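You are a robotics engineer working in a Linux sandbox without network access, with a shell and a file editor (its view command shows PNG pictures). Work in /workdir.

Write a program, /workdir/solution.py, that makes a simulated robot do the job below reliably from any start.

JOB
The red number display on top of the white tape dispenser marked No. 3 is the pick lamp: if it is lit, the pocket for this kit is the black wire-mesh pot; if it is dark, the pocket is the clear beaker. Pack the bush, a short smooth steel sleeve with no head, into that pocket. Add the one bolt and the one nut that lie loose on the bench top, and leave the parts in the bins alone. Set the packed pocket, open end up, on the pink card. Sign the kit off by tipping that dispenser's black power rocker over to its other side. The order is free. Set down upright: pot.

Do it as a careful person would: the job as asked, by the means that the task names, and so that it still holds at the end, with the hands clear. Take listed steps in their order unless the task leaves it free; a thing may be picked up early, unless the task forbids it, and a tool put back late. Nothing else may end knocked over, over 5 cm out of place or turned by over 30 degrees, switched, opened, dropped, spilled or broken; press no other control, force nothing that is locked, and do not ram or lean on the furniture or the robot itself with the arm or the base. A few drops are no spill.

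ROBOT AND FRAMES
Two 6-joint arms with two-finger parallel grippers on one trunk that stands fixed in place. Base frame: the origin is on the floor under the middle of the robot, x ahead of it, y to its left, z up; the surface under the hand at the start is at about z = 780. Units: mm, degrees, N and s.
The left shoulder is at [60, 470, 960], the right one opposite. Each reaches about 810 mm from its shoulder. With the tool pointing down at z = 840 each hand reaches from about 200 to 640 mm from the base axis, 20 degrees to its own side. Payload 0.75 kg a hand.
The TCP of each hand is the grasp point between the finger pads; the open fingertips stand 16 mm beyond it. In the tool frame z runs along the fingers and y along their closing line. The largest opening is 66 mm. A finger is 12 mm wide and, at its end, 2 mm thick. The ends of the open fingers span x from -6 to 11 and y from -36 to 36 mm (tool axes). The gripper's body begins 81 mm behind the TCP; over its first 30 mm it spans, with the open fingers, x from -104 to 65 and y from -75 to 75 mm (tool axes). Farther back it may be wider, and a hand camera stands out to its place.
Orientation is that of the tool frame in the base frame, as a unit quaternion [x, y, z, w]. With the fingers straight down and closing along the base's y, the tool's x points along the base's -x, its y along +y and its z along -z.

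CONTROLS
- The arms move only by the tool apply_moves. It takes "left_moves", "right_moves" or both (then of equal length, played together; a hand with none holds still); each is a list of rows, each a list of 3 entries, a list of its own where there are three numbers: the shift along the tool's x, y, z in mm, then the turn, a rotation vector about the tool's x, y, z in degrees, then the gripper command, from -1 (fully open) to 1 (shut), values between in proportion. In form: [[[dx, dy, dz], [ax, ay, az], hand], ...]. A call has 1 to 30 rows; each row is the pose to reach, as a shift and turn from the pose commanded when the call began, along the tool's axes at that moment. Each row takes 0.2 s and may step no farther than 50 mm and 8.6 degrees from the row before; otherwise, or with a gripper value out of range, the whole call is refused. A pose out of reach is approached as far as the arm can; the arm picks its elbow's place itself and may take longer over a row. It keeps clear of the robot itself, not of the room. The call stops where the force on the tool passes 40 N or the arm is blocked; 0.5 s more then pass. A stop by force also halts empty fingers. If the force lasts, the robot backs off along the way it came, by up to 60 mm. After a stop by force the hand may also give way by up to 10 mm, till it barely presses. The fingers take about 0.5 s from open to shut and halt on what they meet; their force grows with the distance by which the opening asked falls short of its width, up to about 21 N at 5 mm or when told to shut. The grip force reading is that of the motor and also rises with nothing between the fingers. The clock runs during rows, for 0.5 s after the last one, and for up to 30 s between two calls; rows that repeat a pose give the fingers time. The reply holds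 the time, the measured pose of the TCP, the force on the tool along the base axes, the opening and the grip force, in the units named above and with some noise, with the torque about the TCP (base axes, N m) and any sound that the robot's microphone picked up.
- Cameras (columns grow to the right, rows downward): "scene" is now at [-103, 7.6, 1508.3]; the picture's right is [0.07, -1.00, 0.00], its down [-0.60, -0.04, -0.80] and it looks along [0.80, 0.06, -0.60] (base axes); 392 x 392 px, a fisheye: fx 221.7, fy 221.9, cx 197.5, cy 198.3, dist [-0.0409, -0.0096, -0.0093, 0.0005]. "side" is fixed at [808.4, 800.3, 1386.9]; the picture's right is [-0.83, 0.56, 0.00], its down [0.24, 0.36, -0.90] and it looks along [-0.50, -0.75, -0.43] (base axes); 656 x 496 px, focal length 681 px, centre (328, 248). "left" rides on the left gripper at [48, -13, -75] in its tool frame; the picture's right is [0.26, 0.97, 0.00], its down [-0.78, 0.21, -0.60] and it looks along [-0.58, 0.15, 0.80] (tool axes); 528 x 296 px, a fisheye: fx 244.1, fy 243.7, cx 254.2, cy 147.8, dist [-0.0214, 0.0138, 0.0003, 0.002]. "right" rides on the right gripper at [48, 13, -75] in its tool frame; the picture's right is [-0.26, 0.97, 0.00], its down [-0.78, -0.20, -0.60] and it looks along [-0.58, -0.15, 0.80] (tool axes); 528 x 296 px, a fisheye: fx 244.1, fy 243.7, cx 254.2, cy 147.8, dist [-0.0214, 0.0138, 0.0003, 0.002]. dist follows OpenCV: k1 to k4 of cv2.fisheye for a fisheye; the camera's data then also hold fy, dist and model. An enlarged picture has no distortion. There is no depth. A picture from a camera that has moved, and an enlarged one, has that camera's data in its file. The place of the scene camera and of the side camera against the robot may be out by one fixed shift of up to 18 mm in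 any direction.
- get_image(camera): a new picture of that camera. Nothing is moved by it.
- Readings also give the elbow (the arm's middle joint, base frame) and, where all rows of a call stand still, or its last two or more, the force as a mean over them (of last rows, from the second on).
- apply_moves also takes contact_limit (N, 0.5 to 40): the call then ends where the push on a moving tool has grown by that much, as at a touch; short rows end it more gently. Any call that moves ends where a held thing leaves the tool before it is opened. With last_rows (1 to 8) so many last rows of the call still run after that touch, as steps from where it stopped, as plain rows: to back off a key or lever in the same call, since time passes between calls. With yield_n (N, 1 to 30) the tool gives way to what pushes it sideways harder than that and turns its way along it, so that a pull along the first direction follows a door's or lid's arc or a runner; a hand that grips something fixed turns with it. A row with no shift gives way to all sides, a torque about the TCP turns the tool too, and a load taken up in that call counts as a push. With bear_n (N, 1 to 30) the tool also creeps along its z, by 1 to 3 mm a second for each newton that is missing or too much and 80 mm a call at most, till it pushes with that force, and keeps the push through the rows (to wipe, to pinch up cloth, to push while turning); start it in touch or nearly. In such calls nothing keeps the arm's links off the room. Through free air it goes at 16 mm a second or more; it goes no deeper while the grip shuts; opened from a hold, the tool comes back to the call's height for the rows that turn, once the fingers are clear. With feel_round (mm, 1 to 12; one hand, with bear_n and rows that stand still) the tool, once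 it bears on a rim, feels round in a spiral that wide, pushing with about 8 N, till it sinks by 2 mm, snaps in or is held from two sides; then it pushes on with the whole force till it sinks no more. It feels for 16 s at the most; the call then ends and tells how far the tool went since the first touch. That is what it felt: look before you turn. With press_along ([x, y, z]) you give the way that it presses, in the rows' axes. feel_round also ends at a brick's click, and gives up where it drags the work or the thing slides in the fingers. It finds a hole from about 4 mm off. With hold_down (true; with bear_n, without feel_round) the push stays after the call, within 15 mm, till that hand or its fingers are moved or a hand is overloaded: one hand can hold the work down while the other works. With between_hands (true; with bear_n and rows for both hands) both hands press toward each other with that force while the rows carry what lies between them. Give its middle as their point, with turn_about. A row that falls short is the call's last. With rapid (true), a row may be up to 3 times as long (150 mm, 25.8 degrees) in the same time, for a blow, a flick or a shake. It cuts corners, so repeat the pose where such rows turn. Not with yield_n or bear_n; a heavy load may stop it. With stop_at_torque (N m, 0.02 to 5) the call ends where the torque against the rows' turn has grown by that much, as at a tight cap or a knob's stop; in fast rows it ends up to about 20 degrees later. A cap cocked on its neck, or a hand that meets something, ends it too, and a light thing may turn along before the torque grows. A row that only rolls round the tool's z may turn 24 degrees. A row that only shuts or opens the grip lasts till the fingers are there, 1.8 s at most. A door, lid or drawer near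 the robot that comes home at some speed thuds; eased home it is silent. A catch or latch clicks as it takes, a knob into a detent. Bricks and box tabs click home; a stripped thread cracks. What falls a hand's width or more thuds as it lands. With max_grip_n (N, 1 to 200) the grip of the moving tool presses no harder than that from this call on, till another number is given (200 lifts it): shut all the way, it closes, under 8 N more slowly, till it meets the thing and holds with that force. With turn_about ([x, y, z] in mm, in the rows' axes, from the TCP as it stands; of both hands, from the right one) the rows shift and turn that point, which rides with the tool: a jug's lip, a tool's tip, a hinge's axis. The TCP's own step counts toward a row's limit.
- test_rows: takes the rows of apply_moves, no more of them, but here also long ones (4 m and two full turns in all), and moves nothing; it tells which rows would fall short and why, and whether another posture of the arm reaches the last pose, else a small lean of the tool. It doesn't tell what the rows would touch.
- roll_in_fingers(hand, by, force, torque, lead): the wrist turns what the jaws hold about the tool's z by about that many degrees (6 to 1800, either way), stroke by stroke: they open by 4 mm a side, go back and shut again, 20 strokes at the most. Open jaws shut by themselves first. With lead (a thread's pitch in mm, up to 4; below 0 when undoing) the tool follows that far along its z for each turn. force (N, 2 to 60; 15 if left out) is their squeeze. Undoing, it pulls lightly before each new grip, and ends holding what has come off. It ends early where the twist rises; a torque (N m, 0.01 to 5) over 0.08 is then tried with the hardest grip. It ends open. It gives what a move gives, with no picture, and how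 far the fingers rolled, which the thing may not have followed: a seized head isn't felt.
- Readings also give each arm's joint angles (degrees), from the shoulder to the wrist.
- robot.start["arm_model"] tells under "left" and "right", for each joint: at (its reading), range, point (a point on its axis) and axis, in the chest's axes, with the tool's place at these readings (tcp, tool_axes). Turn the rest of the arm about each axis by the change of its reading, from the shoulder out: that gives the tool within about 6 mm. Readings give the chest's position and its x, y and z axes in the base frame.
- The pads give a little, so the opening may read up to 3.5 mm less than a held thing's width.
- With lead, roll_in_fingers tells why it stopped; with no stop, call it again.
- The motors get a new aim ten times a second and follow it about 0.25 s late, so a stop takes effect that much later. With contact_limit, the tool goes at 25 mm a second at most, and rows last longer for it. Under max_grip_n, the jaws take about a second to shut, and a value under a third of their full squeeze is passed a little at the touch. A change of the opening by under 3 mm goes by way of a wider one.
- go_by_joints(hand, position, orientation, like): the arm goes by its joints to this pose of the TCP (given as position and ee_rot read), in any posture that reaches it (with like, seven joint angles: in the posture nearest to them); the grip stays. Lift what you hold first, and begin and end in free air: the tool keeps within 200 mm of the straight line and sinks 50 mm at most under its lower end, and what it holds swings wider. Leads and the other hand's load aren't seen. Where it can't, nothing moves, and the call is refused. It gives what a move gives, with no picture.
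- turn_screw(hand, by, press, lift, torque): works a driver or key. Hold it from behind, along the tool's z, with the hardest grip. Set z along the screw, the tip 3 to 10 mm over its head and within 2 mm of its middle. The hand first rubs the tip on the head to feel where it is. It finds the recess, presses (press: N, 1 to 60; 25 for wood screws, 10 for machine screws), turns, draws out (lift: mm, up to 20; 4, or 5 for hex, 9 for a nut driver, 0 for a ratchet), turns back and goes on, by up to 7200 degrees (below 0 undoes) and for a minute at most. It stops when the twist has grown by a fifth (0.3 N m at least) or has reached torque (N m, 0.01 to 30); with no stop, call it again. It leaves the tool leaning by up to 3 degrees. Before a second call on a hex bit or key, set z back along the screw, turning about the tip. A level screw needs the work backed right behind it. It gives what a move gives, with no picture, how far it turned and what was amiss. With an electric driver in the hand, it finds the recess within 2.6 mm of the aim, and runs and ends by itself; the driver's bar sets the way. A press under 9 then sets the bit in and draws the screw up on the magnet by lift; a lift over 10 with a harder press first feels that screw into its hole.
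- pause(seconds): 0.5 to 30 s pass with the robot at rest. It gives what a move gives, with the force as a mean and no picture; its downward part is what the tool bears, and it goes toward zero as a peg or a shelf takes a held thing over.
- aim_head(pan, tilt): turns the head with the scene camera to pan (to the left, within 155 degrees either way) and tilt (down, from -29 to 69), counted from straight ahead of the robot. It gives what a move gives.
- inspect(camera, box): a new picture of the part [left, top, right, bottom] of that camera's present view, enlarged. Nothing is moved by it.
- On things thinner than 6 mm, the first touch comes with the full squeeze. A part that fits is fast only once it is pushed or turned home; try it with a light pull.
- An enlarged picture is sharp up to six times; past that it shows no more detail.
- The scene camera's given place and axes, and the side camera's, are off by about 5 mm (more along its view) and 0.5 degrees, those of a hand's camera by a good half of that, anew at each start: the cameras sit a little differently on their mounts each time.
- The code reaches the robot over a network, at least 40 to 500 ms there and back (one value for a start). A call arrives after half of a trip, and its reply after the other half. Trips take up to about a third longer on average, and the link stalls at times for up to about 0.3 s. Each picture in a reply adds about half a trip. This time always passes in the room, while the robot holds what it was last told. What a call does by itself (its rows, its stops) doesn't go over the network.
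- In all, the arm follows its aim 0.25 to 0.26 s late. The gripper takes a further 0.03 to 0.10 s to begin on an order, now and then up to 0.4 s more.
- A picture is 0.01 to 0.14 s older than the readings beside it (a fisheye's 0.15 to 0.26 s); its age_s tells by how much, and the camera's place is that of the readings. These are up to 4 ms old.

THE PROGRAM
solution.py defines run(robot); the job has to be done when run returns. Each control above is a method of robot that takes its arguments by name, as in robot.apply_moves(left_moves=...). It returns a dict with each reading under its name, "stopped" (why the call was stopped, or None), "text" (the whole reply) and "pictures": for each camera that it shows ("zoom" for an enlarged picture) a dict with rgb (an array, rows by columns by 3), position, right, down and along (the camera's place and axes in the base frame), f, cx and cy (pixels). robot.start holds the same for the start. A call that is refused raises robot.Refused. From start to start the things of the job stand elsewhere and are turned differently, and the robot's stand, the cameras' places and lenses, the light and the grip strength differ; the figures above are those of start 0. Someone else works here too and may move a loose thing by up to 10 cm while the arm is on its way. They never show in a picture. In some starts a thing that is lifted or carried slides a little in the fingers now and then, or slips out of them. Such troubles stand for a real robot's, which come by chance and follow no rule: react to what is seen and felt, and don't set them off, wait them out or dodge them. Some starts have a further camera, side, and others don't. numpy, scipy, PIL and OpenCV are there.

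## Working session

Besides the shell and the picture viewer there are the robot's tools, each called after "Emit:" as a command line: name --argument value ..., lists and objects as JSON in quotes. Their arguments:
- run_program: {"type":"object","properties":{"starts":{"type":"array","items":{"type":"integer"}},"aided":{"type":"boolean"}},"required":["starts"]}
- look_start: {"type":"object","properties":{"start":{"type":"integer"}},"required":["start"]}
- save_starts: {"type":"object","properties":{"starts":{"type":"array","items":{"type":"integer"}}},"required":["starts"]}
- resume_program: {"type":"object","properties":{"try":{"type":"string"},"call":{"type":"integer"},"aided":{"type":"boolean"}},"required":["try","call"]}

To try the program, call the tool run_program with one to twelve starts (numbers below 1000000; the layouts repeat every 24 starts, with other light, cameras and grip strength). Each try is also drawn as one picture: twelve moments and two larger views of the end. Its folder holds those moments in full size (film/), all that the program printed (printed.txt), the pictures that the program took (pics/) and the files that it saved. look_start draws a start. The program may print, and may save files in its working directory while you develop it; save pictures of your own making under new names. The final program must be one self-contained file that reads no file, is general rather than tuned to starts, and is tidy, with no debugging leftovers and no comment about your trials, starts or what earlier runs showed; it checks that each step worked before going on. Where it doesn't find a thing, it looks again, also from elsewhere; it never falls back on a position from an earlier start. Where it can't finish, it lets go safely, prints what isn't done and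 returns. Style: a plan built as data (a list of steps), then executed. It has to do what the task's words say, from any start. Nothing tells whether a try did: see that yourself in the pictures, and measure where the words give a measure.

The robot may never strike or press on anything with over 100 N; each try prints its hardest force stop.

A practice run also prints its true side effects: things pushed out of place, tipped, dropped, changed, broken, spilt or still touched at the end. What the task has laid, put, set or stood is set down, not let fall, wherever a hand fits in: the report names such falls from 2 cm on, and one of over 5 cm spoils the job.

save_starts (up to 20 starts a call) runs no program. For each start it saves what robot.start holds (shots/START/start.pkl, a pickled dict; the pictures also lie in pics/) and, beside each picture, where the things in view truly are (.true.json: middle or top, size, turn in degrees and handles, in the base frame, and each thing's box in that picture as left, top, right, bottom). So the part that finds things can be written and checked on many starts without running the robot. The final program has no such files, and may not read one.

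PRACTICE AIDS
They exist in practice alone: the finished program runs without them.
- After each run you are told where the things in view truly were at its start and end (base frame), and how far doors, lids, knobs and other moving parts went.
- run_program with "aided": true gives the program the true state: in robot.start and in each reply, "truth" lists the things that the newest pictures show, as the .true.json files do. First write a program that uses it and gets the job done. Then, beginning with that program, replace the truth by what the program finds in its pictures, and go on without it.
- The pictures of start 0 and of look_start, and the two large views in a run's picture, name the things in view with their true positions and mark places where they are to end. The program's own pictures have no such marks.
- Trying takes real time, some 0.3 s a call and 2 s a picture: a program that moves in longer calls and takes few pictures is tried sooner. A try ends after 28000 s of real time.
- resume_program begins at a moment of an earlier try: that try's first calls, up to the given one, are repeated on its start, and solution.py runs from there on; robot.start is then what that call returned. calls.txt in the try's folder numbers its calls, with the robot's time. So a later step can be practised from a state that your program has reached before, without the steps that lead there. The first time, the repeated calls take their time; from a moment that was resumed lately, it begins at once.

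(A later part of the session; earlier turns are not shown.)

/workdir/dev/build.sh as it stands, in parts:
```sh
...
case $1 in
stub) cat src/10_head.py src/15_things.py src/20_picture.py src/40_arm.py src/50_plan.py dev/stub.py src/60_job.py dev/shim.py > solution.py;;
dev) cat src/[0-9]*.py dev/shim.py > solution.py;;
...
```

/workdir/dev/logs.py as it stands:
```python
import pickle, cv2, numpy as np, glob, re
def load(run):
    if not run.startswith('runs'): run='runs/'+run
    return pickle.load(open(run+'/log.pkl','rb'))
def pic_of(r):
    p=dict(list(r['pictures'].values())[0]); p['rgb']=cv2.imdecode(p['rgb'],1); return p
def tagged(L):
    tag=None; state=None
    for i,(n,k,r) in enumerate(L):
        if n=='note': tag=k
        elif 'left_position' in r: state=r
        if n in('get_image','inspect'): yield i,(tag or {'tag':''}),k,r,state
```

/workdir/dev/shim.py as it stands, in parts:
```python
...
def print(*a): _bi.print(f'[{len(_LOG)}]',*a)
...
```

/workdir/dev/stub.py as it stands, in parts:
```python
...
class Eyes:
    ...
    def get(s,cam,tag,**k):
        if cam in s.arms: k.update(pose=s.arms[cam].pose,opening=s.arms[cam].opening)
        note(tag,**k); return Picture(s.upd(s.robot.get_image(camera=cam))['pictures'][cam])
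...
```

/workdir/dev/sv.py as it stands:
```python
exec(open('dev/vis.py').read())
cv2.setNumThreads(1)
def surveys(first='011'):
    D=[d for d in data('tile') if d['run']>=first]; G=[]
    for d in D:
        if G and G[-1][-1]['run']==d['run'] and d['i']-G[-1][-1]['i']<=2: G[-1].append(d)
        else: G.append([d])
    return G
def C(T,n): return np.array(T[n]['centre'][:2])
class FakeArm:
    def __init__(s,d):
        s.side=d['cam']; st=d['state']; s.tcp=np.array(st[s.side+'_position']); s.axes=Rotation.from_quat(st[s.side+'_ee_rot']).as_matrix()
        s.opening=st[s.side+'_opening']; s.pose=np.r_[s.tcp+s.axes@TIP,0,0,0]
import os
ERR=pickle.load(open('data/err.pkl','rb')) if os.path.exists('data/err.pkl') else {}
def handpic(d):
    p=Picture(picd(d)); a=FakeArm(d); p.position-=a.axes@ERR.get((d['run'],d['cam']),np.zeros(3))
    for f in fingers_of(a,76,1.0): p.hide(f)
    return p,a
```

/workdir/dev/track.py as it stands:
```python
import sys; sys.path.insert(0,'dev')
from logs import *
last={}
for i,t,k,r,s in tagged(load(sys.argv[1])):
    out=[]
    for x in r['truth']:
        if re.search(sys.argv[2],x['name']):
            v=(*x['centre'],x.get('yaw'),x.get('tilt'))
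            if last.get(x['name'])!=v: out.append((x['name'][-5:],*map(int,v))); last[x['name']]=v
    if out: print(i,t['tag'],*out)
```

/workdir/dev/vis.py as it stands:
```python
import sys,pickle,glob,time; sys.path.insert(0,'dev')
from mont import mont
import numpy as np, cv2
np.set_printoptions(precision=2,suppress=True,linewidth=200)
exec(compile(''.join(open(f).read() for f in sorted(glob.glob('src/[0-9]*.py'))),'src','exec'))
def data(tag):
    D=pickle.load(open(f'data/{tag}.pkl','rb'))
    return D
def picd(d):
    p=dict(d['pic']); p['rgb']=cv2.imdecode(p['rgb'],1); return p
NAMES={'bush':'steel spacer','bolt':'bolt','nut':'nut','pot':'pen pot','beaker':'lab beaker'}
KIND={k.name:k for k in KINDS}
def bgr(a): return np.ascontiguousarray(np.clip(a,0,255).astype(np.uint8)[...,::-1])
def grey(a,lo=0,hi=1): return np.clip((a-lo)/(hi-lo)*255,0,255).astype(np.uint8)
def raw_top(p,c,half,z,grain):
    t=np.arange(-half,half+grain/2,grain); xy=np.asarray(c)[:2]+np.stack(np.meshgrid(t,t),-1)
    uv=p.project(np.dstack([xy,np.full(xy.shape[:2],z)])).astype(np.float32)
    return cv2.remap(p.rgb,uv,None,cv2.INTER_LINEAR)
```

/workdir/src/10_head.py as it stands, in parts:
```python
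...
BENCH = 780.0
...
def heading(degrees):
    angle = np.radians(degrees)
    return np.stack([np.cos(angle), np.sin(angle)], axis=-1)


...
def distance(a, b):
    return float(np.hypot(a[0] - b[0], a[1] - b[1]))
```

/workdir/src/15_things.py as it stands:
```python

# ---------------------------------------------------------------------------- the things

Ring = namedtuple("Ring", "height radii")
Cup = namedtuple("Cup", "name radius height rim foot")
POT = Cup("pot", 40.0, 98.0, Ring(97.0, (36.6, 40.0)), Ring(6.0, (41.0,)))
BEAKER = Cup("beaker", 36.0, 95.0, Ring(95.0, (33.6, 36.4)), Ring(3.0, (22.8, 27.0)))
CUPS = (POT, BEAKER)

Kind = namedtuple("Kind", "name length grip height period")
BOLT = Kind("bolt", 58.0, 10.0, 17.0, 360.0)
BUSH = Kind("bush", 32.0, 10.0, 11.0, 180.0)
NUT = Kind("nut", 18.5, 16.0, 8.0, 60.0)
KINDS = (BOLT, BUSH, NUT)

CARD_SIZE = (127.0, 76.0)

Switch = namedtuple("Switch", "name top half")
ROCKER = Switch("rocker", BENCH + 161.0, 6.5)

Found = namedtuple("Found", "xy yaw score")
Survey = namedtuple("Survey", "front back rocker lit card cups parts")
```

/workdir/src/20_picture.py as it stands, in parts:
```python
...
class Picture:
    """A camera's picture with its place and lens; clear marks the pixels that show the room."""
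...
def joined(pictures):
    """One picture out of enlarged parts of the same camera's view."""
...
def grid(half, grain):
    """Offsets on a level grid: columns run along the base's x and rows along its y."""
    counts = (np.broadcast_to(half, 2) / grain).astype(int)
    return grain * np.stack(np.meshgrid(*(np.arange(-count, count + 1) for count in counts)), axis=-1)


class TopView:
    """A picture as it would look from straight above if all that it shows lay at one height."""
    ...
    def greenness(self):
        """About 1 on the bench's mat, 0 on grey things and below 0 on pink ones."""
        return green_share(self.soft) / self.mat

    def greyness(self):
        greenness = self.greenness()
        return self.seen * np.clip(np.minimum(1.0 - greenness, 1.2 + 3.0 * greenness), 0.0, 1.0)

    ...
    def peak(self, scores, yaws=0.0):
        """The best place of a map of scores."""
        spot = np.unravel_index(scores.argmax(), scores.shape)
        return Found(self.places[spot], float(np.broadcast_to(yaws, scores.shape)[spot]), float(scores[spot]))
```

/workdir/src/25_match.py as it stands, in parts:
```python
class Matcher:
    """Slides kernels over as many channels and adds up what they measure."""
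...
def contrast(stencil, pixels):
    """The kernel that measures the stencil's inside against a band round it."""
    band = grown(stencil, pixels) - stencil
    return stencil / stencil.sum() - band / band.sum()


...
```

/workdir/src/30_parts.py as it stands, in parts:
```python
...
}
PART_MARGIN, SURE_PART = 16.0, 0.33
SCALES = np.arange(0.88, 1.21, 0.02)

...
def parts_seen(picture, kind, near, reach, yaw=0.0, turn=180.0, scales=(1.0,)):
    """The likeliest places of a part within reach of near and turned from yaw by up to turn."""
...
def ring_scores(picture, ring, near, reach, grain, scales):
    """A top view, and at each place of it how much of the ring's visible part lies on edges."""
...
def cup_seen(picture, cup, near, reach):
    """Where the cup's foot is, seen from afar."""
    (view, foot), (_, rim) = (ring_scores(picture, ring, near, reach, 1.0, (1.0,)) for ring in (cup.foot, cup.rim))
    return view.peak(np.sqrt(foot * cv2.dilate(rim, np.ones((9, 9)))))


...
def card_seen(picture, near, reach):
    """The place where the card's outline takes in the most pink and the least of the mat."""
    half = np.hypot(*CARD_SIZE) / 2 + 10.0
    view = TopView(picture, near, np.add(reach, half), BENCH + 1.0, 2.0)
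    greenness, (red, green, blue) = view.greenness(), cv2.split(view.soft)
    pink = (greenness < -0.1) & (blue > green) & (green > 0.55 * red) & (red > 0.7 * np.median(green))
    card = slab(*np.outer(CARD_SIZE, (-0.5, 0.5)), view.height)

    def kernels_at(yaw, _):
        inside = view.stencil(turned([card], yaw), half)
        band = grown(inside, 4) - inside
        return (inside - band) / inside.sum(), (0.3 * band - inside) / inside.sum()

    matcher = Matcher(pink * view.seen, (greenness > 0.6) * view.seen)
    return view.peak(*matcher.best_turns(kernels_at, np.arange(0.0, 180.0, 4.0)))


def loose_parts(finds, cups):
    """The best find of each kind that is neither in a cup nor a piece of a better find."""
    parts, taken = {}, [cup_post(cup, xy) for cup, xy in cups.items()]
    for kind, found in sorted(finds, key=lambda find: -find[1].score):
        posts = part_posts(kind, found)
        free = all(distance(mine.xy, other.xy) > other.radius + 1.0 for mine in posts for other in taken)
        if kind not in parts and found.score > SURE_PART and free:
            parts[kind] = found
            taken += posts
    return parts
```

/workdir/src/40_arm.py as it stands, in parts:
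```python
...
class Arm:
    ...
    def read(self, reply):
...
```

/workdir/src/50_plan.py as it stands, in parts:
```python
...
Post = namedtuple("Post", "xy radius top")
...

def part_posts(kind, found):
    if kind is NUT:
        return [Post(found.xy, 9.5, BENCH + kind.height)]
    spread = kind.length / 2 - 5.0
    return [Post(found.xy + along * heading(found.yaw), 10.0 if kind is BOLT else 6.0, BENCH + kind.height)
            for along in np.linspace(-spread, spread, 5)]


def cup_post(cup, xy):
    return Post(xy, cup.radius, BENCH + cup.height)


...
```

View /workdir/view/a.png

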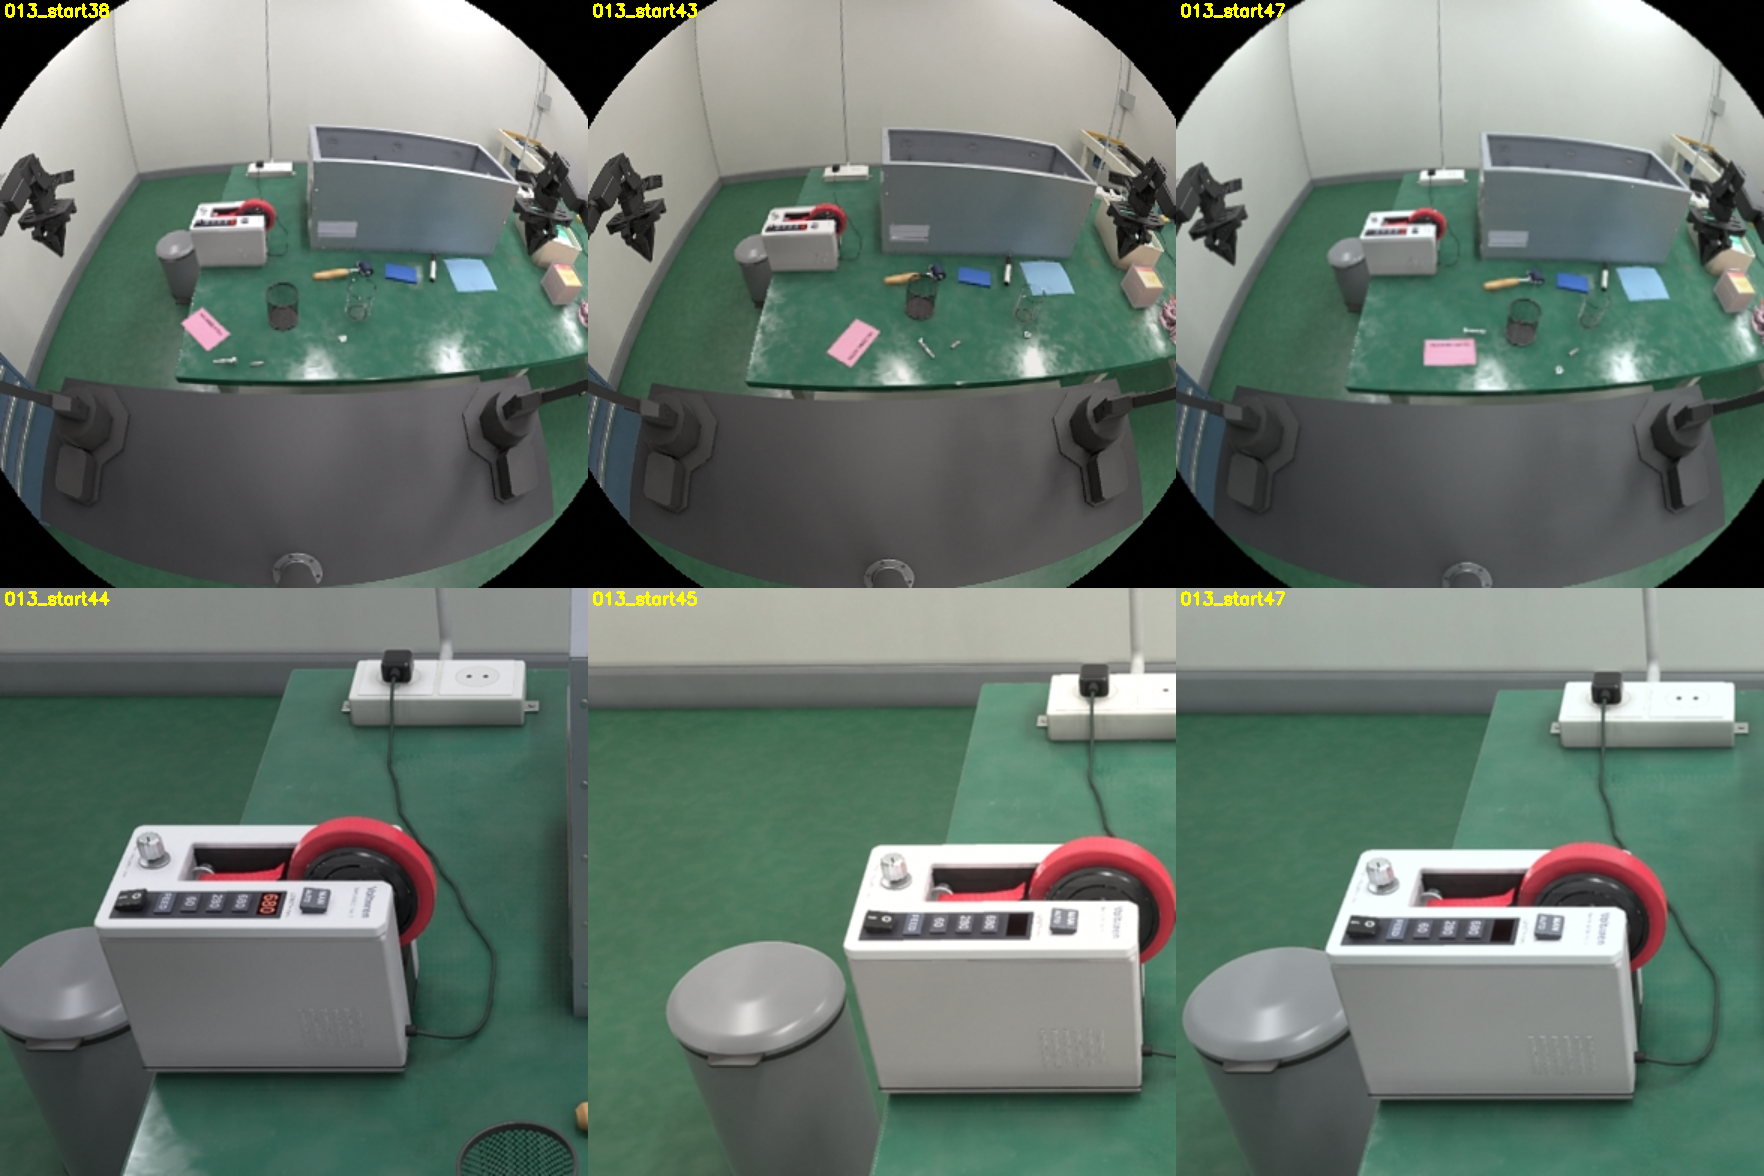

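```bash
cd /workdir && cp -r src src_old && python3 - <<'E'
import re
def sub(f,a,b,n=1):
    s=open(f).read(); assert a in s,(f,a); open(f,'w').write(s.replace(a,b) if n==0 else s.replace(a,b,n))
sub('src/15_things.py','CARD_SIZE = (127.0, 76.0)\n','Card = namedtuple("Card", "name size")\nCARD = Card("card", (127.0, 76.0))\n')
sub('src/15_things.py','"front back rocker lit card cups parts"','"front back rocker lit things"')
sub('src/30_parts.py','CARD_SIZE','CARD.size',0)
s=open('src/30_parts.py').read()
s=s[:s.index('def loose_parts')]
s=s.replace('PART_MARGIN, SURE_PART = 16.0, 0.33\n','PART_MARGIN = 16.0\n')
s+='''def loose_parts(finds, things):
    """The best find of each kind that is neither in a cup nor a piece of a better find."""
    parts, taken = {}, [post for cup in CUPS if cup in things for post in posts_of(cup, things[cup])]
    for kind, found in sorted(finds, key=lambda find: -find[1].score):
        posts = posts_of(kind, found)
        free = all(distance(mine.xy, other.xy) > other.radius + 1.0 for mine in posts for other in taken)
        if kind not in parts and found.score > SURE_PART and free:
            parts[kind] = found
            taken += posts
    return parts


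def things_seen(picture, spots, reach, known, scales=(1.0,)):
    """The job's things that lie within reach of these spots, along with those that were known."""
    middle, half = np.mean(spots, axis=0), np.ptp(spots, axis=0) / 2 + reach
    finds = {CARD: card_seen(picture, middle, half), **{cup: cup_seen(picture, cup, middle, half) for cup in CUPS}}
    things = {**known, **{thing: found for thing, found in finds.items() if found.score > SURE[thing]}}
    finds = [(kind, found) for kind in KINDS for spot in spots
             for found in parts_seen(picture, kind, spot, reach, scales=scales)]
    return {**things, **loose_parts(finds, things)}


def front_seen(picture):
    """How far ahead the bench's mat begins."""
    view = TopView(picture, (250.0, -100.0), (110.0, 200.0), BENCH, 2.0)
    bare = np.percentile(view.greenness(), 70, axis=0) < 0.4
    return float(view.places[0, bare, 0].max(initial=140.0)) + 12.0


def carried_seen(picture, cup, near, lift):
    """Where the foot of a cup is that hangs this far over the bench."""
    foot = cup.foot._replace(height=cup.foot.height + lift)
    view, scores = ring_scores(picture, foot, near, 35.0, 1.0, (1.0,))
    disc = np.float32(np.linalg.norm(grid(52.0, 1.0), axis=-1) < foot.radii[-1])
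    return view.peak(scores * Matcher(view.greyness()).scores(contrast(disc, 8)).clip(0.0))


def steel_seen(picture, cup, mouth):
    """The area that shines on the floor of the cup."""
    view, scores = ring_scores(picture, cup.foot, mouth, 14.0, 0.8, SCALES[::2])
    floor = np.linalg.norm(view.places - view.peak(scores).xy, axis=-1) < cup.foot.radii[-1] - 6.0
    grey = view.soft.min(axis=2)
    shining = (grey > 1.25 * np.median(grey[floor])) & (view.greyness() > 0.5)
    return float((shining & floor).sum() * view.grain ** 2)
'''
s=s.replace('SCALES = np.arange','SURE_PART, SURE = 0.33, {CARD: 0.3, POT: 0.28, BEAKER: 0.23}\nSCALES = np.arange')
open('src/30_parts.py','w').write(s)
sub('src/50_plan.py','''def part_posts(kind, found):
    if kind is NUT:
        return [Post(found.xy, 9.5, BENCH + kind.height)]
    spread = kind.length / 2 - 5.0
    return [Post(found.xy + along * heading(found.yaw), 10.0 if kind is BOLT else 6.0, BENCH + kind.height)
            for along in np.linspace(-spread, spread, 5)]


def cup_post(cup, xy):
    return Post(xy, cup.radius, BENCH + cup.height)
''','''def posts_of(thing, found):
    """Upright cylinders that take in a cup or a part."""
    top = BENCH + thing.height
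    if thing in CUPS:
        return [Post(found.xy, thing.radius, top)]
    if thing is NUT:
        return [Post(found.xy, 9.5, top)]
    spread = thing.length / 2 - 5.0
    return [Post(found.xy + along * heading(found.yaw), 10.0 if thing is BOLT else 6.0, top)
            for along in np.linspace(-spread, spread, 5)]
''')
E
cat > dev/t23.py <<'E'
exec(open('dev/sv.py').read())
seen=set()
SP=[np.array(s) for s in product((315.,525.),(320.,110.,-100.,-310.,-520.))]
G=[]
for g in surveys():
    T=g[-1]['T']; loose=[k for k in KINDS if distance(C(T,NAMES[k.name]),C(T,'pen pot'))>38 and T[NAMES[k.name]]['centre'][2]<795]
    key=(g[0]['run'],len(loose))
    if key not in seen: seen.add(key); G.append((key,g,loose))
for key,g,loose in G[int(sys.argv[1])::2]:
    T=g[-1]['T']; P=joined([Picture(picd(d)) for d in g])
    th=things_seen(P,SP,108,{}); s=''
    off=th[CARD].xy-C(T,'index card') if CARD in th else 0
    for k in (CARD,*CUPS,*KINDS):
        n={**NAMES,'card':'index card'}[k.name]; should=k not in KINDS or k in loose
        if should and k in th: s+=f" {k.name[:4]} {th[k].score:.2f}"+(f" e{distance(th[k].xy-off,C(T,n)):.0f}" if n in T and distance(th[k].xy-off,C(T,n))>9 else '')
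        elif should: s+=f" {k.name} MISSED"
        elif k in th: s+=f" {k.name} FALSE {th[k]}"
    print(key[0][-2:],s,'front',front_seen(P)-C(T,'third dispenser power switch')[0]-off[0],flush=True)
E
(OMP_NUM_THREADS=1 python3 dev/t23.py 0 > /tmp/a0 2>&1 & OMP_NUM_THREADS=1 python3 dev/t23.py 1 > /tmp/a1 2>&1; wait); cat /tmp/a0 /tmp/a1 | sort
```

```text
25  card 0.98 pot 0.40 beak 0.37 e9 bolt 0.59 bush 0.45 nut 0.55 front -418.0
28  card 0.49 pot 0.42 beak 0.39 front -419.0
28  card 0.98 pot 0.44 beak 0.39 bolt 0.53 bush 0.43 nut 0.55 front -417.0
29  card 0.53 pot 0.42 beak 0.28 front -415.0
29  card 1.00 pot 0.38 beak 0.28 bolt 0.48 bush 0.51 nut 0.60 front -415.0
30  card 0.52 pot 0.39 beak 0.35 e9 bush 0.48 front -421.0
30  card 0.99 pot 0.38 beak 0.35 bolt 0.38 bush 0.48 nut 0.58 front -419.0
31  card 0.62 pot 0.38 beak 0.33 front -415.0
31  card 1.03 pot 0.37 beak 0.33 bolt 0.56 bush 0.45 nut 0.65 front -415.0
32  card 0.64 pot 0.39 beak 0.35 front -414.0
32  card 1.03 pot 0.38 beak 0.36 bolt 0.46 bush 0.48 nut 0.59 front -416.0
33  card 0.52 pot 0.41 beak 0.36 front -420.0
33  card 1.02 pot 0.41 beak 0.36 bolt 0.55 bush 0.46 nut 0.56 front -420.0
34  card 0.54 pot 0.42 beak 0.37 front -418.0
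34  card 1.02 pot 0.41 beak 0.37 bolt 0.53 bush 0.54 nut 0.55 front -418.0
34  card 1.02 pot 0.42 beak 0.37 bolt 0.53 bush 0.54 front -418.0
34  card 1.02 pot 0.42 beak 0.37 bolt 0.55 front -418.0
35  card 0.48 pot 0.36 beak 0.34 e10 front -422.0
35  card 0.99 pot 0.40 beak 0.34 bolt 0.55 bush 0.47 nut 0.55 front -420.0
36  card 0.50 pot 0.38 beak 0.34 front -408.0
36  card 1.00 pot 0.37 beak 0.34 bolt 0.39 bush 0.46 nut 0.64 front -409.0
36  card 1.00 pot 0.38 beak 0.34 bolt 0.55 front -409.0
37  card 0.55 pot 0.41 beak 0.35 front -418.0
37  card 1.00 pot 0.40 beak 0.35 bolt 0.39 bush 0.49 nut 0.58 front -416.0
38  card 0.46 pot 0.39 beak 0.41 front -419.0
38  card 0.95 pot 0.38 beak 0.41 bolt 0.56 bush 0.50 nut 0.56 front -417.0
38  card 0.95 pot 0.38 beak 0.41 e10 bolt 0.60 nut 0.56 front -417.0
39  card 0.65 pot 0.38 beak 0.32 front -415.0
39  card 1.01 pot 0.37 beak 0.32 bolt 0.50 bush 0.51 nut 0.57 front -415.0
40  card 0.46 pot 0.39 beak 0.42 front -418.0
40  card 1.02 pot 0.40 beak 0.42 bolt 0.44 bush MISSED nut 0.66 front -418.0
42  card 0.45 pot 0.40 beak 0.37 bolt 0.53 bush 0.47 front -406.0
42  card 0.46 pot 0.40 beak 0.37 front -406.0
42  card 0.97 pot 0.37 beak 0.37 bolt 0.58 bush 0.47 nut 0.56 front -406.0
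43  card 1.00 pot 0.39 beak 0.39 bolt 0.51 bush 0.43 nut 0.56 front -415.0
43  card 1.00 pot 0.39 beak 0.39 nut 0.56 front -415.0
44  card 0.43 pot 0.37 beak 0.35 front -414.0
44  card 0.83 pot 0.34 beak 0.35 nut 0.58 front -414.0
44  card 1.00 pot 0.36 beak 0.35 bolt 0.52 bush 0.40 nut 0.58 front -415.0
45  card 0.51 pot 0.42 beak 0.36 front -413.0
45  card 1.01 pot 0.39 beak 0.36 bolt 0.52 bush 0.36 nut 0.59 front -413.0
46  card 0.46 pot 0.39 beak 0.36 front -418.0
46  card 1.02 pot 0.38 beak 0.36 bolt 0.50 bush 0.43 nut 0.57 front -418.0
47  card 0.51 pot 0.40 beak 0.31 front -408.0
47  card 1.03 pot 0.38 beak 0.31 bolt 0.58 bush 0.46 nut 0.62 front -408.0
```

```bash
cd /workdir && python3 dev/track.py 013_start44 'pen pot|card' | cut -c1-150; cat > dev/mover.py <<'E'
import sys; sys.path.insert(0,'dev')
from logs import *
for run in sorted(glob.glob('runs/*')):
    if run[5:8]<sys.argv[1]: continue
    try: L=load(run)
    except Exception: continue
    last={t['name']:(np.array(t['centre']),0) for t in L[0][2].get('truth',[])}; steps=[]; touched=set()
    for i,(n,k,r) in enumerate(L):
        if n=='note' and k['tag']=='step': steps.append((i,k['step']))
        if n=='note' and k['tag'] in('shut','lifted'): touched.add({'bush':'steel spacer','pot':'pen pot'}.get(steps[-1][1][2],steps[-1][1][2]))
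        for t in r.get('truth',[]):
            c=np.array(t['centre'])
            if t['name'] in last and t['name'] not in touched and np.hypot(*(c-last[t['name']][0])[:2])>25:
                j=last[t['name']][1]
                print(run[5:],t['name'],last[t['name']][0][:2],'->',c[:2],'between',j,i,[(a,s[0],s[2]) for a,s in steps][-2:],L[i-1][1].get('tag'))
            last[t['name']]=(c,i)
E
python3 dev/mover.py 007
```

```text
7 overview ('n pot', 436, 36, 829, -5, 0) (' card', 313, 219, 781, -63, 0)
41 arrived ('n pot', 312, 225, 831, 4, 1) (' card', 247, 278, 781, -44, 0)
50 left ('n pot', 312, 224, 830, 4, 2) (' card', 247, 277, 783, -44, 2)
90 inside ('n pot', 312, 227, 830, 4, 2)
129 inside ('n pot', 314, 231, 830, 2, 2) (' card', 250, 282, 783, -46, 2)
200 inside ('n pot', 315, 232, 830, 3, 2) (' card', 250, 281, 783, -45, 2)
218 arrived ('n pot', 248, 288, 847, 6, 1) (' card', 250, 282, 781, -45, 0)
228 left ('n pot', 250, 286, 831, 6, 0)Traceback (most recent call last):
  File "/workdir/dev/mover.py", line 10, in <module>
    if n=='note' and k['tag'] in('shut','lifted'): touched.add({'bush':'steel spacer','pot':'pen pot'}.get(steps[-1][1][2],steps[-1][1][2]))
                                                                                                           ~~~~~^^^^
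IndexError: list index out of range
```

```bash
cd /workdir && python3 dev/mover.py 010
```

```text
Traceback (most recent call last):
  File "/workdir/dev/mover.py", line 10, in <module>
    if n=='note' and k['tag'] in('shut','lifted'): touched.add({'bush':'steel spacer','pot':'pen pot'}.get(steps[-1][1][2],steps[-1][1][2]))
                                                                                                           ~~~~~^^^^
IndexError: list index out of range
```

```bash
cd /workdir && python3 dev/mover.py 011
```

```text
Traceback (most recent call last):
  File "/workdir/dev/mover.py", line 10, in <module>
    if n=='note' and k['tag'] in('shut','lifted'): touched.add({'bush':'steel spacer','pot':'pen pot'}.get(steps[-1][1][2],steps[-1][1][2]))
                                                                                                           ~~~~~^^^^
IndexError: list index out of range
```

```bash
cd /workdir && sed -i "s/steps=\[\];/steps=[(0,('','',''))];/" dev/mover.py && python3 dev/mover.py 009; ls runs | tr '\n' ' '
```

```text
009_start25 pen pot [472.  12.] -> [351.  -7.] between 36 37 [(0, '', '')] None
009_start25 nut [ 503. -140.] -> [362.   2.] between 101 102 [(0, '', '')] None
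009_start25 nut [367.  12.] -> [346. -18.] between 106 107 [(0, '', '')] None
009_start25 nut [362.   7.] -> [ 363. -134.] between 116 117 [(0, '', '')] None
009_start25 nut [ 363. -135.] -> [358.  -7.] between 127 128 [(0, '', '')] None
009_start25 nut [358.  -4.] -> [ 361. -148.] between 143 144 [(0, '', '')] None
009_start25 nut [ 361. -148.] -> [353.  -8.] between 154 155 [(0, '', '')] None
009_start25 nut [353.  -8.] -> [372.  23.] between 157 158 [(0, '', '')] None
009_start25 nut [372.  23.] -> [349. -19.] between 158 159 [(0, '', '')] None
009_start25 nut [367.  15.] -> [354. -12.] between 163 164 [(0, '', '')] None
009_start25 nut [355.  -3.] -> [373.  22.] between 165 166 [(0, '', '')] None
009_start25 nut [373.  22.] -> [341. -29.] between 166 167 [(0, '', '')] None
009_start25 nut [341. -29.] -> [353.  -6.] between 167 168 [(0, '', '')] None
009_start25 nut [353.  -7.] -> [ 367. -142.] between 170 171 [(0, '', '')] None
009_start25 nut [ 367. -143.] -> [348. -23.] between 181 182 [(0, '', '')] None
009_start25 nut [348. -23.] -> [365.   5.] between 184 185 [(0, '', '')] None
009_start25 nut [354.  -3.] -> [347. -30.] between 193 194 [(0, '', '')] None
009_start25 nut [349. -18.] -> [ 361. -159.] between 197 198 [(0, '', '')] None
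009_start25 nut [ 361. -159.] -> [347. -22.] between 208 209 [(0, '', '')] None
009_start25 nut [347. -22.] -> [375.  20.] between 211 212 [(0, '', '')] None
009_start25 nut [375.  20.] -> [339. -35.] between 212 213 [(0, '', '')] None
009_start25 nut [339. -35.] -> [354.  -2.] between 213 214 [(0, '', '')] None
009_start25 nut [367.  15.] -> [ 358. -128.] between 216 217 [(0, '', '')] None
009_start27 nut [ 453. -222.] -> [479. -72.] between 37 38 [(0, '', '')] None
009_start27 bolt [ 386. -206.] -> [478. -73.] between 70 71 [(0, '', '')] None
009_start27 bolt [478. -72.] -> [ 354. -187.] between 85 86 [(0, '', '')] None
009_start27 bolt [ 354. -188.] -> [477. -74.] between 96 97 [(0, '', '')] None
009_start27 steel spacer [ 337. -286.] -> [478. -75.] between 127 128 [(0, '', '')] None
009_start27 steel spacer [478. -74.] -> [ 351. -194.] between 143 144 [(0, '', '')] None
009_start27 steel spacer [ 350. -195.] -> [472. -79.] between 154 155 [(0, '', '')] None
009_start27 steel spacer [476. -77.] -> [ 349. -194.] between 170 171 [(0, '', '')] None
009_start27 steel spacer [ 349. -194.] -> [473. -79.] between 181 182 [(0, '', '')] None
009_start27 steel spacer [477. -75.] -> [ 345. -195.] between 197 198 [(0, '', '')] None
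009_start27 steel spacer [ 345. -195.] -> [473. -84.] between 208 209 [(0, '', '')] None
009_start27 steel spacer [473. -84.] -> [495. -56.] between 211 212 [(0, '', '')] None
009_start27 steel spacer [495. -56.] -> [470. -81.] between 212 213 [(0, '', '')] None
009_start27 steel spacer [491. -61.] -> [463. -86.] between 220 221 [(0, '', '')] None
009_start27 steel spacer [474. -80.] -> [ 349. -195.] between 224 225 [(0, '', '')] None
009_start27 steel spacer [ 349. -195.] -> [465. -76.] between 235 236 [(0, '', '')] None
009_start27 steel spacer [465. -76.] -> [498. -53.] between 238 239 [(0, '', '')] None
009_start27 steel spacer [498. -53.] -> [469. -88.] between 239 240 [(0, '', '')] None
009_start27 steel spacer [469. -88.] -> [477. -64.] between 240 241 [(0, '', '')] None
009_start27 steel spacer [471. -76.] -> [ 331. -217.] between 251 252 [(0, '', '')] None
011_start25 pen pot [473.  10.] -> [407.   9.] between 35 36 [(0, '', '')] None
011_start25 pen pot [407.   9.] -> [346.  -1.] between 36 37 [(0, '', '')] None
011_start25 pen pot [352.  -3.] -> [443.  11.] between 53 54 [(0, '', '')] None
011_start33 nut [ 352. -341.] -> [ 457. -159.] between 38 39 [(0, '', '')] None
011_start33 steel spacer [ 446. -340.] -> [ 461. -155.] between 72 73 [(0, '', '')] None
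011_start33 bolt [ 345. -136.] -> [ 455. -156.] between 106 107 [(0, '', '')] None
011_start33 steel spacer [ 462. -143.] -> [454. -50.] between 137 138 [(0, '', '')] None
011_start33 pen pot [ 456. -152.] -> [449. -60.] between 137 138 [(0, '', '')] None
011_start33 bolt [ 462. -162.] -> [457. -69.] between 137 138 [(0, '', '')] None
011_start33 nut [ 447. -139.] -> [438. -48.] between 137 138 [(0, '', '')] None
011_start33 steel spacer [454. -50.] -> [448.  40.] between 138 139 [(0, '', '')] None
011_start33 pen pot [449. -60.] -> [440.  23.] between 138 139 [(0, '', '')] None
011_start33 bolt [457. -69.] -> [453.  21.] between 138 139 [(0, '', '')] None
011_start33 nut [438. -48.] -> [432.  41.] between 138 139 [(0, '', '')] None
012_start28 steel spacer [ 260. -170.] -> [ 327. -244.] between 26 27 [(0, '', ''), (22, 'take', 'bush')] None
012_start28 nut [ 496. -205.] -> [ 479. -319.] between 60 61 [(42, 'take', 'nut'), (59, 'pack', 'nut')] None
012_start28 steel spacer [ 332. -233.] -> [ 329. -202.] between 93 94 [(59, 'pack', 'nut'), (77, 'take', 'bush')] None
012_start28 steel spacer [ 329. -201.] -> [ 483. -321.] between 96 97 [(77, 'take', 'bush'), (95, 'pack', 'bush')] None
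012_start28 bolt [ 293. -267.] -> [ 478. -323.] between 132 133 [(113, 'take', 'bolt'), (131, 'pack', 'bolt')] None
012_start28 steel spacer [ 468. -311.] -> [ 395. -161.] between 164 165 [(131, 'pack', 'bolt'), (149, 'carry', 'pot')] None
012_start28 bolt [ 473. -320.] -> [ 403. -167.] between 164 165 [(131, 'pack', 'bolt'), (149, 'carry', 'pot')] None
012_start28 nut [ 491. -320.] -> [ 419. -161.] between 164 165 [(131, 'pack', 'bolt'), (149, 'carry', 'pot')] None
012_start28 steel spacer [ 395. -161.] -> [321.  -5.] between 165 166 [(131, 'pack', 'bolt'), (149, 'carry', 'pot')] None
012_start28 bolt [ 403. -167.] -> [330.  -8.] between 165 166 [(131, 'pack', 'bolt'), (149, 'carry', 'pot')] None
012_start28 nut [ 419. -161.] -> [345.   2.] between 165 166 [(131, 'pack', 'bolt'), (149, 'carry', 'pot')] None
012_start29 bolt [ 308. -135.] -> [350.  18.] between 72 73 [(52, 'take', 'bolt'), (71, 'pack', 'bolt')] None
012_start29 nut [ 430. -307.] -> [351.  22.] between 108 109 [(89, 'take', 'nut'), (107, 'pack', 'nut')] None
012_start29 nut [338.  17.] -> [315.  29.] between 118 119 [(89, 'take', 'nut'), (107, 'pack', 'nut')] None
012_start29 steel spacer [ 405. -126.] -> [351.  22.] between 144 145 [(125, 'take', 'bush'), (143, 'pack', 'bush')] None
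012_start30 bolt [306. -57.] -> [285. -40.] between 69 70 [(22, 'carry', 'pot'), (52, 'take', 'bolt')] None
012_start30 bolt [285. -41.] -> [322. 255.] between 72 73 [(52, 'take', 'bolt'), (71, 'pack', 'bolt')] None
012_start30 nut [377. -53.] -> [346. -28.] between 107 108 [(71, 'pack', 'bolt'), (90, 'take', 'nut')] None
012_start30 nut [345. -28.] -> [323. 252.] between 110 111 [(90, 'take', 'nut'), (109, 'pack', 'nut')] None
012_start30 nut [322. 263.] -> [298. 249.] between 120 121 [(90, 'take', 'nut'), (109, 'pack', 'nut')] None
012_start31 nut [ 322. -276.] -> [320.  -7.] between 82 83 [(53, 'take', 'nut'), (81, 'pack', 'nut')] None
012_start31 steel spacer [ 433. -213.] -> [318. -15.] between 119 120 [(100, 'take', 'bush'), (118, 'pack', 'bush')] None
012_start31 bolt [293.  86.] -> [318. 111.] between 153 154 [(118, 'pack', 'bush'), (136, 'take', 'bolt')] None
012_start31 bolt [319. 110.] -> [315. -14.] between 156 157 [(136, 'take', 'bolt'), (155, 'pack', 'bolt')] None
012_start31 steel spacer [328.   8.] -> [346. 110.] between 188 189 [(155, 'pack', 'bolt'), (173, 'carry', 'pot')] None
012_start31 bolt [298.   2.] -> [317.  99.] between 188 189 [(155, 'pack', 'bolt'), (173, 'carry', 'pot')] None
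012_start31 nut [313.   7.] -> [332. 107.] between 188 189 [(155, 'pack', 'bolt'), (173, 'carry', 'pot')] None
012_start31 steel spacer [346. 110.] -> [366. 205.] between 189 190 [(155, 'pack', 'bolt'), (173, 'carry', 'pot')] None
012_start31 bolt [317.  99.] -> [340. 190.] between 189 190 [(155, 'pack', 'bolt'), (173, 'carry', 'pot')] None
012_start31 nut [332. 107.] -> [353. 200.] between 189 190 [(155, 'pack', 'bolt'), (173, 'carry', 'pot')] None
012_start32 steel spacer [ 372. -213.] -> [448. -55.] between 72 73 [(53, 'take', 'bush'), (71, 'pack', 'bush')] None
012_start32 bolt [328.  -9.] -> [451. -53.] between 109 110 [(90, 'take', 'bolt'), (108, 'pack', 'bolt')] None
012_start32 nut [ 554. -133.] -> [ 548. -188.] between 144 145 [(108, 'pack', 'bolt'), (127, 'take', 'nut')] None
012_start32 nut [ 548. -187.] -> [450. -58.] between 147 148 [(127, 'take', 'nut'), (146, 'pack', 'nut')] None
012_start32 steel spacer [480. -94.] -> [422.  37.] between 182 183 [(146, 'pack', 'nut'), (166, 'carry', 'pot')] None
012_start32 bolt [455. -82.] -> [396.  47.] between 182 183 [(146, 'pack', 'nut'), (166, 'carry', 'pot')] None
012_start32 nut [464. -96.] -> [406.  34.] between 182 183 [(146, 'pack', 'nut'), (166, 'carry', 'pot')] None
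012_start32 steel spacer [422.  37.] -> [376. 146.] between 183 184 [(146, 'pack', 'nut'), (166, 'carry', 'pot')] None
012_start32 bolt [396.  47.] -> [350. 154.] between 183 184 [(146, 'pack', 'nut'), (166, 'carry', 'pot')] None
012_start32 nut [406.  34.] -> [360. 142.] between 183 184 [(146, 'pack', 'nut'), (166, 'carry', 'pot')] None
012_start34 nut [ 493. -175.] -> [300. -42.] between 40 41 [(22, 'take', 'nut'), (39, 'pack', 'nut')] None
012_start34 bolt [414.  82.] -> [343.  61.] between 92 93 [(57, 'take', 'bolt'), (88, 'take', 'bolt')] None
012_start34 steel spacer [ 339. -222.] -> [ 309. -469.] between 123 124 [(88, 'take', 'bolt'), (108, 'take', 'bush')] None
012_start34 steel spacer [ 309. -469.] -> [ 306. -367.] between 134 136 [(108, 'take', 'bush'), (135, 'take', 'bush')] step
012_start34 steel spacer [ 303. -371.] -> [304. -34.] between 170 171 [(152, 'take', 'bush'), (169, 'pack', 'bush')] None
012_start34 bolt [352.  83.] -> [303. -35.] between 207 208 [(187, 'take', 'bolt'), (206, 'pack', 'bolt')] None
012_start34 steel spacer [316. -22.] -> [317.  74.] between 239 240 [(206, 'pack', 'bolt'), (224, 'carry', 'pot')] None
012_start34 bolt [286. -34.] -> [288.  61.] between 239 240 [(206, 'pack', 'bolt'), (224, 'carry', 'pot')] None
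012_start34 nut [298. -23.] -> [300.  72.] between 239 240 [(206, 'pack', 'bolt'), (224, 'carry', 'pot')] None
012_start34 steel spacer [317.  74.] -> [313. 161.] between 240 241 [(206, 'pack', 'bolt'), (224, 'carry', 'pot')] None
012_start34 bolt [288.  61.] -> [286. 144.] between 240 241 [(206, 'pack', 'bolt'), (224, 'carry', 'pot')] None
012_start34 nut [300.  72.] -> [296. 156.] between 240 241 [(206, 'pack', 'bolt'), (224, 'carry', 'pot')] None
013_start35 pen pot [450. -82.] -> [399. -37.] between 155 156 [(124, 'pack', 'bush'), (142, 'carry', 'pot')] None
013_start35 pen pot [399. -37.] -> [346.  11.] between 156 157 [(124, 'pack', 'bush'), (142, 'carry', 'pot')] None
013_start35 pen pot [348.   7.] -> [372.  49.] between 185 186 [(142, 'carry', 'pot'), (170, 'carry', 'pot')] None
013_start35 pen pot [372.  49.] -> [403.  90.] between 186 187 [(142, 'carry', 'pot'), (170, 'carry', 'pot')] None
013_start36 bolt [ 329. -115.] -> [ 375. -142.] between 28 29 [(0, '', ''), (24, 'take', 'bolt')] None
013_start36 pen pot [ 452. -101.] -> [371. -17.] between 220 221 [(187, 'pack', 'bolt'), (206, 'carry', 'pot')] None
013_start36 pen pot [371. -17.] -> [288.  60.] between 221 222 [(187, 'pack', 'bolt'), (206, 'carry', 'pot')] None
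013_start37 pen pot [ 398. -187.] -> [346. -47.] between 154 155 [(122, 'pack', 'nut'), (140, 'carry', 'pot')] None
013_start37 pen pot [346. -47.] -> [293.  87.] between 155 156 [(122, 'pack', 'nut'), (140, 'carry', 'pot')] None
013_start38 bolt [286. 172.] -> [297. 100.] between 68 69 [(44, 'pack', 'bush'), (63, 'take', 'bolt')] None
013_start38 pen pot [407.  28.] -> [390. 135.] between 222 223 [(191, 'pack', 'nut'), (209, 'carry', 'pot')] None
013_start38 pen pot [390. 135.] -> [376. 241.] between 223 224 [(191, 'pack', 'nut'), (209, 'carry', 'pot')] None
013_start39 pen pot [451.   4.] -> [377. -18.] between 36 37 [(0, '', ''), (24, 'carry', 'pot')] None
013_start39 pen pot [377. -18.] -> [313. -53.] between 37 38 [(0, '', ''), (24, 'carry', 'pot')] None
013_start39 pen pot [323. -81.] -> [317.  19.] between 183 184 [(151, 'pack', 'bolt'), (169, 'carry', 'pot')] None
013_start39 pen pot [317.  19.] -> [312. 114.] between 184 185 [(151, 'pack', 'bolt'), (169, 'carry', 'pot')] None
013_start40 pen pot [ 332. -201.] -> [349. -74.] between 153 154 [(122, 'pack', 'bolt'), (140, 'carry', 'pot')] None
013_start40 pen pot [349. -74.] -> [366.  51.] between 154 155 [(122, 'pack', 'bolt'), (140, 'carry', 'pot')] None
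013_start42 pen pot [455.  35.] -> [544.  58.] between 25 26 [(0, '', ''), (24, 'carry', 'pot')] None
013_start42 pen pot [547.  47.] -> [438. 183.] between 57 58 [(24, 'carry', 'pot'), (42, 'carry', 'pot')] None
013_start42 pen pot [438. 183.] -> [294. 268.] between 58 59 [(24, 'carry', 'pot'), (42, 'carry', 'pot')] None
013_start44 pen pot [440.  38.] -> [400. 148.] between 37 38 [(0, '', ''), (24, 'carry', 'pot')] None
013_start44 pen pot [400. 148.] -> [312. 225.] between 38 39 [(0, '', ''), (24, 'carry', 'pot')] None
013_start44 index card [313. 219.] -> [247. 278.] between 38 39 [(0, '', ''), (24, 'carry', 'pot')] None
013_start44 pen pot [316. 235.] -> [281. 262.] between 214 215 [(183, 'pack', 'nut'), (201, 'carry', 'pot')] None
013_start44 pen pot [281. 262.] -> [248. 288.] between 215 216 [(183, 'pack', 'nut'), (201, 'carry', 'pot')] None
013_start45 pen pot [ 458. -110.] -> [378. -29.] between 156 157 [(122, 'pack', 'bush'), (141, 'carry', 'pot')] None
013_start45 pen pot [378. -29.] -> [295.  52.] between 157 158 [(122, 'pack', 'bush'), (141, 'carry', 'pot')] None
013_start46 pen pot [ 467. -207.] -> [ 462. -143.] between 153 154 [(122, 'pack', 'bush'), (140, 'carry', 'pot')] None
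013_start46 pen pot [ 462. -143.] -> [464. -83.] between 154 155 [(122, 'pack', 'bush'), (140, 'carry', 'pot')] None
013_start47 pen pot [ 401. -141.] -> [370. -50.] between 166 167 [(134, 'pack', 'bolt'), (153, 'carry', 'pot')] None
013_start47 pen pot [370. -50.] -> [342.  37.] between 167 168 [(134, 'pack', 'bolt'), (153, 'carry', 'pot')] None
003_start0 004_start11 004_start3 004_start9 005_start3 006_start9 007_start24 007_start25 007_start26 008_start26 009_start25 009_start27 010_start25 010_start26 010_start27 011_start25 011_start33 012_start28 012_start29 012_start30 012_start31 012_start32 012_start34 013_start35 013_start36 013_start37 013_start38 013_start39 013_start40 013_start42 013_start43 013_start44 013_start45 013_start46 013_start47 
```

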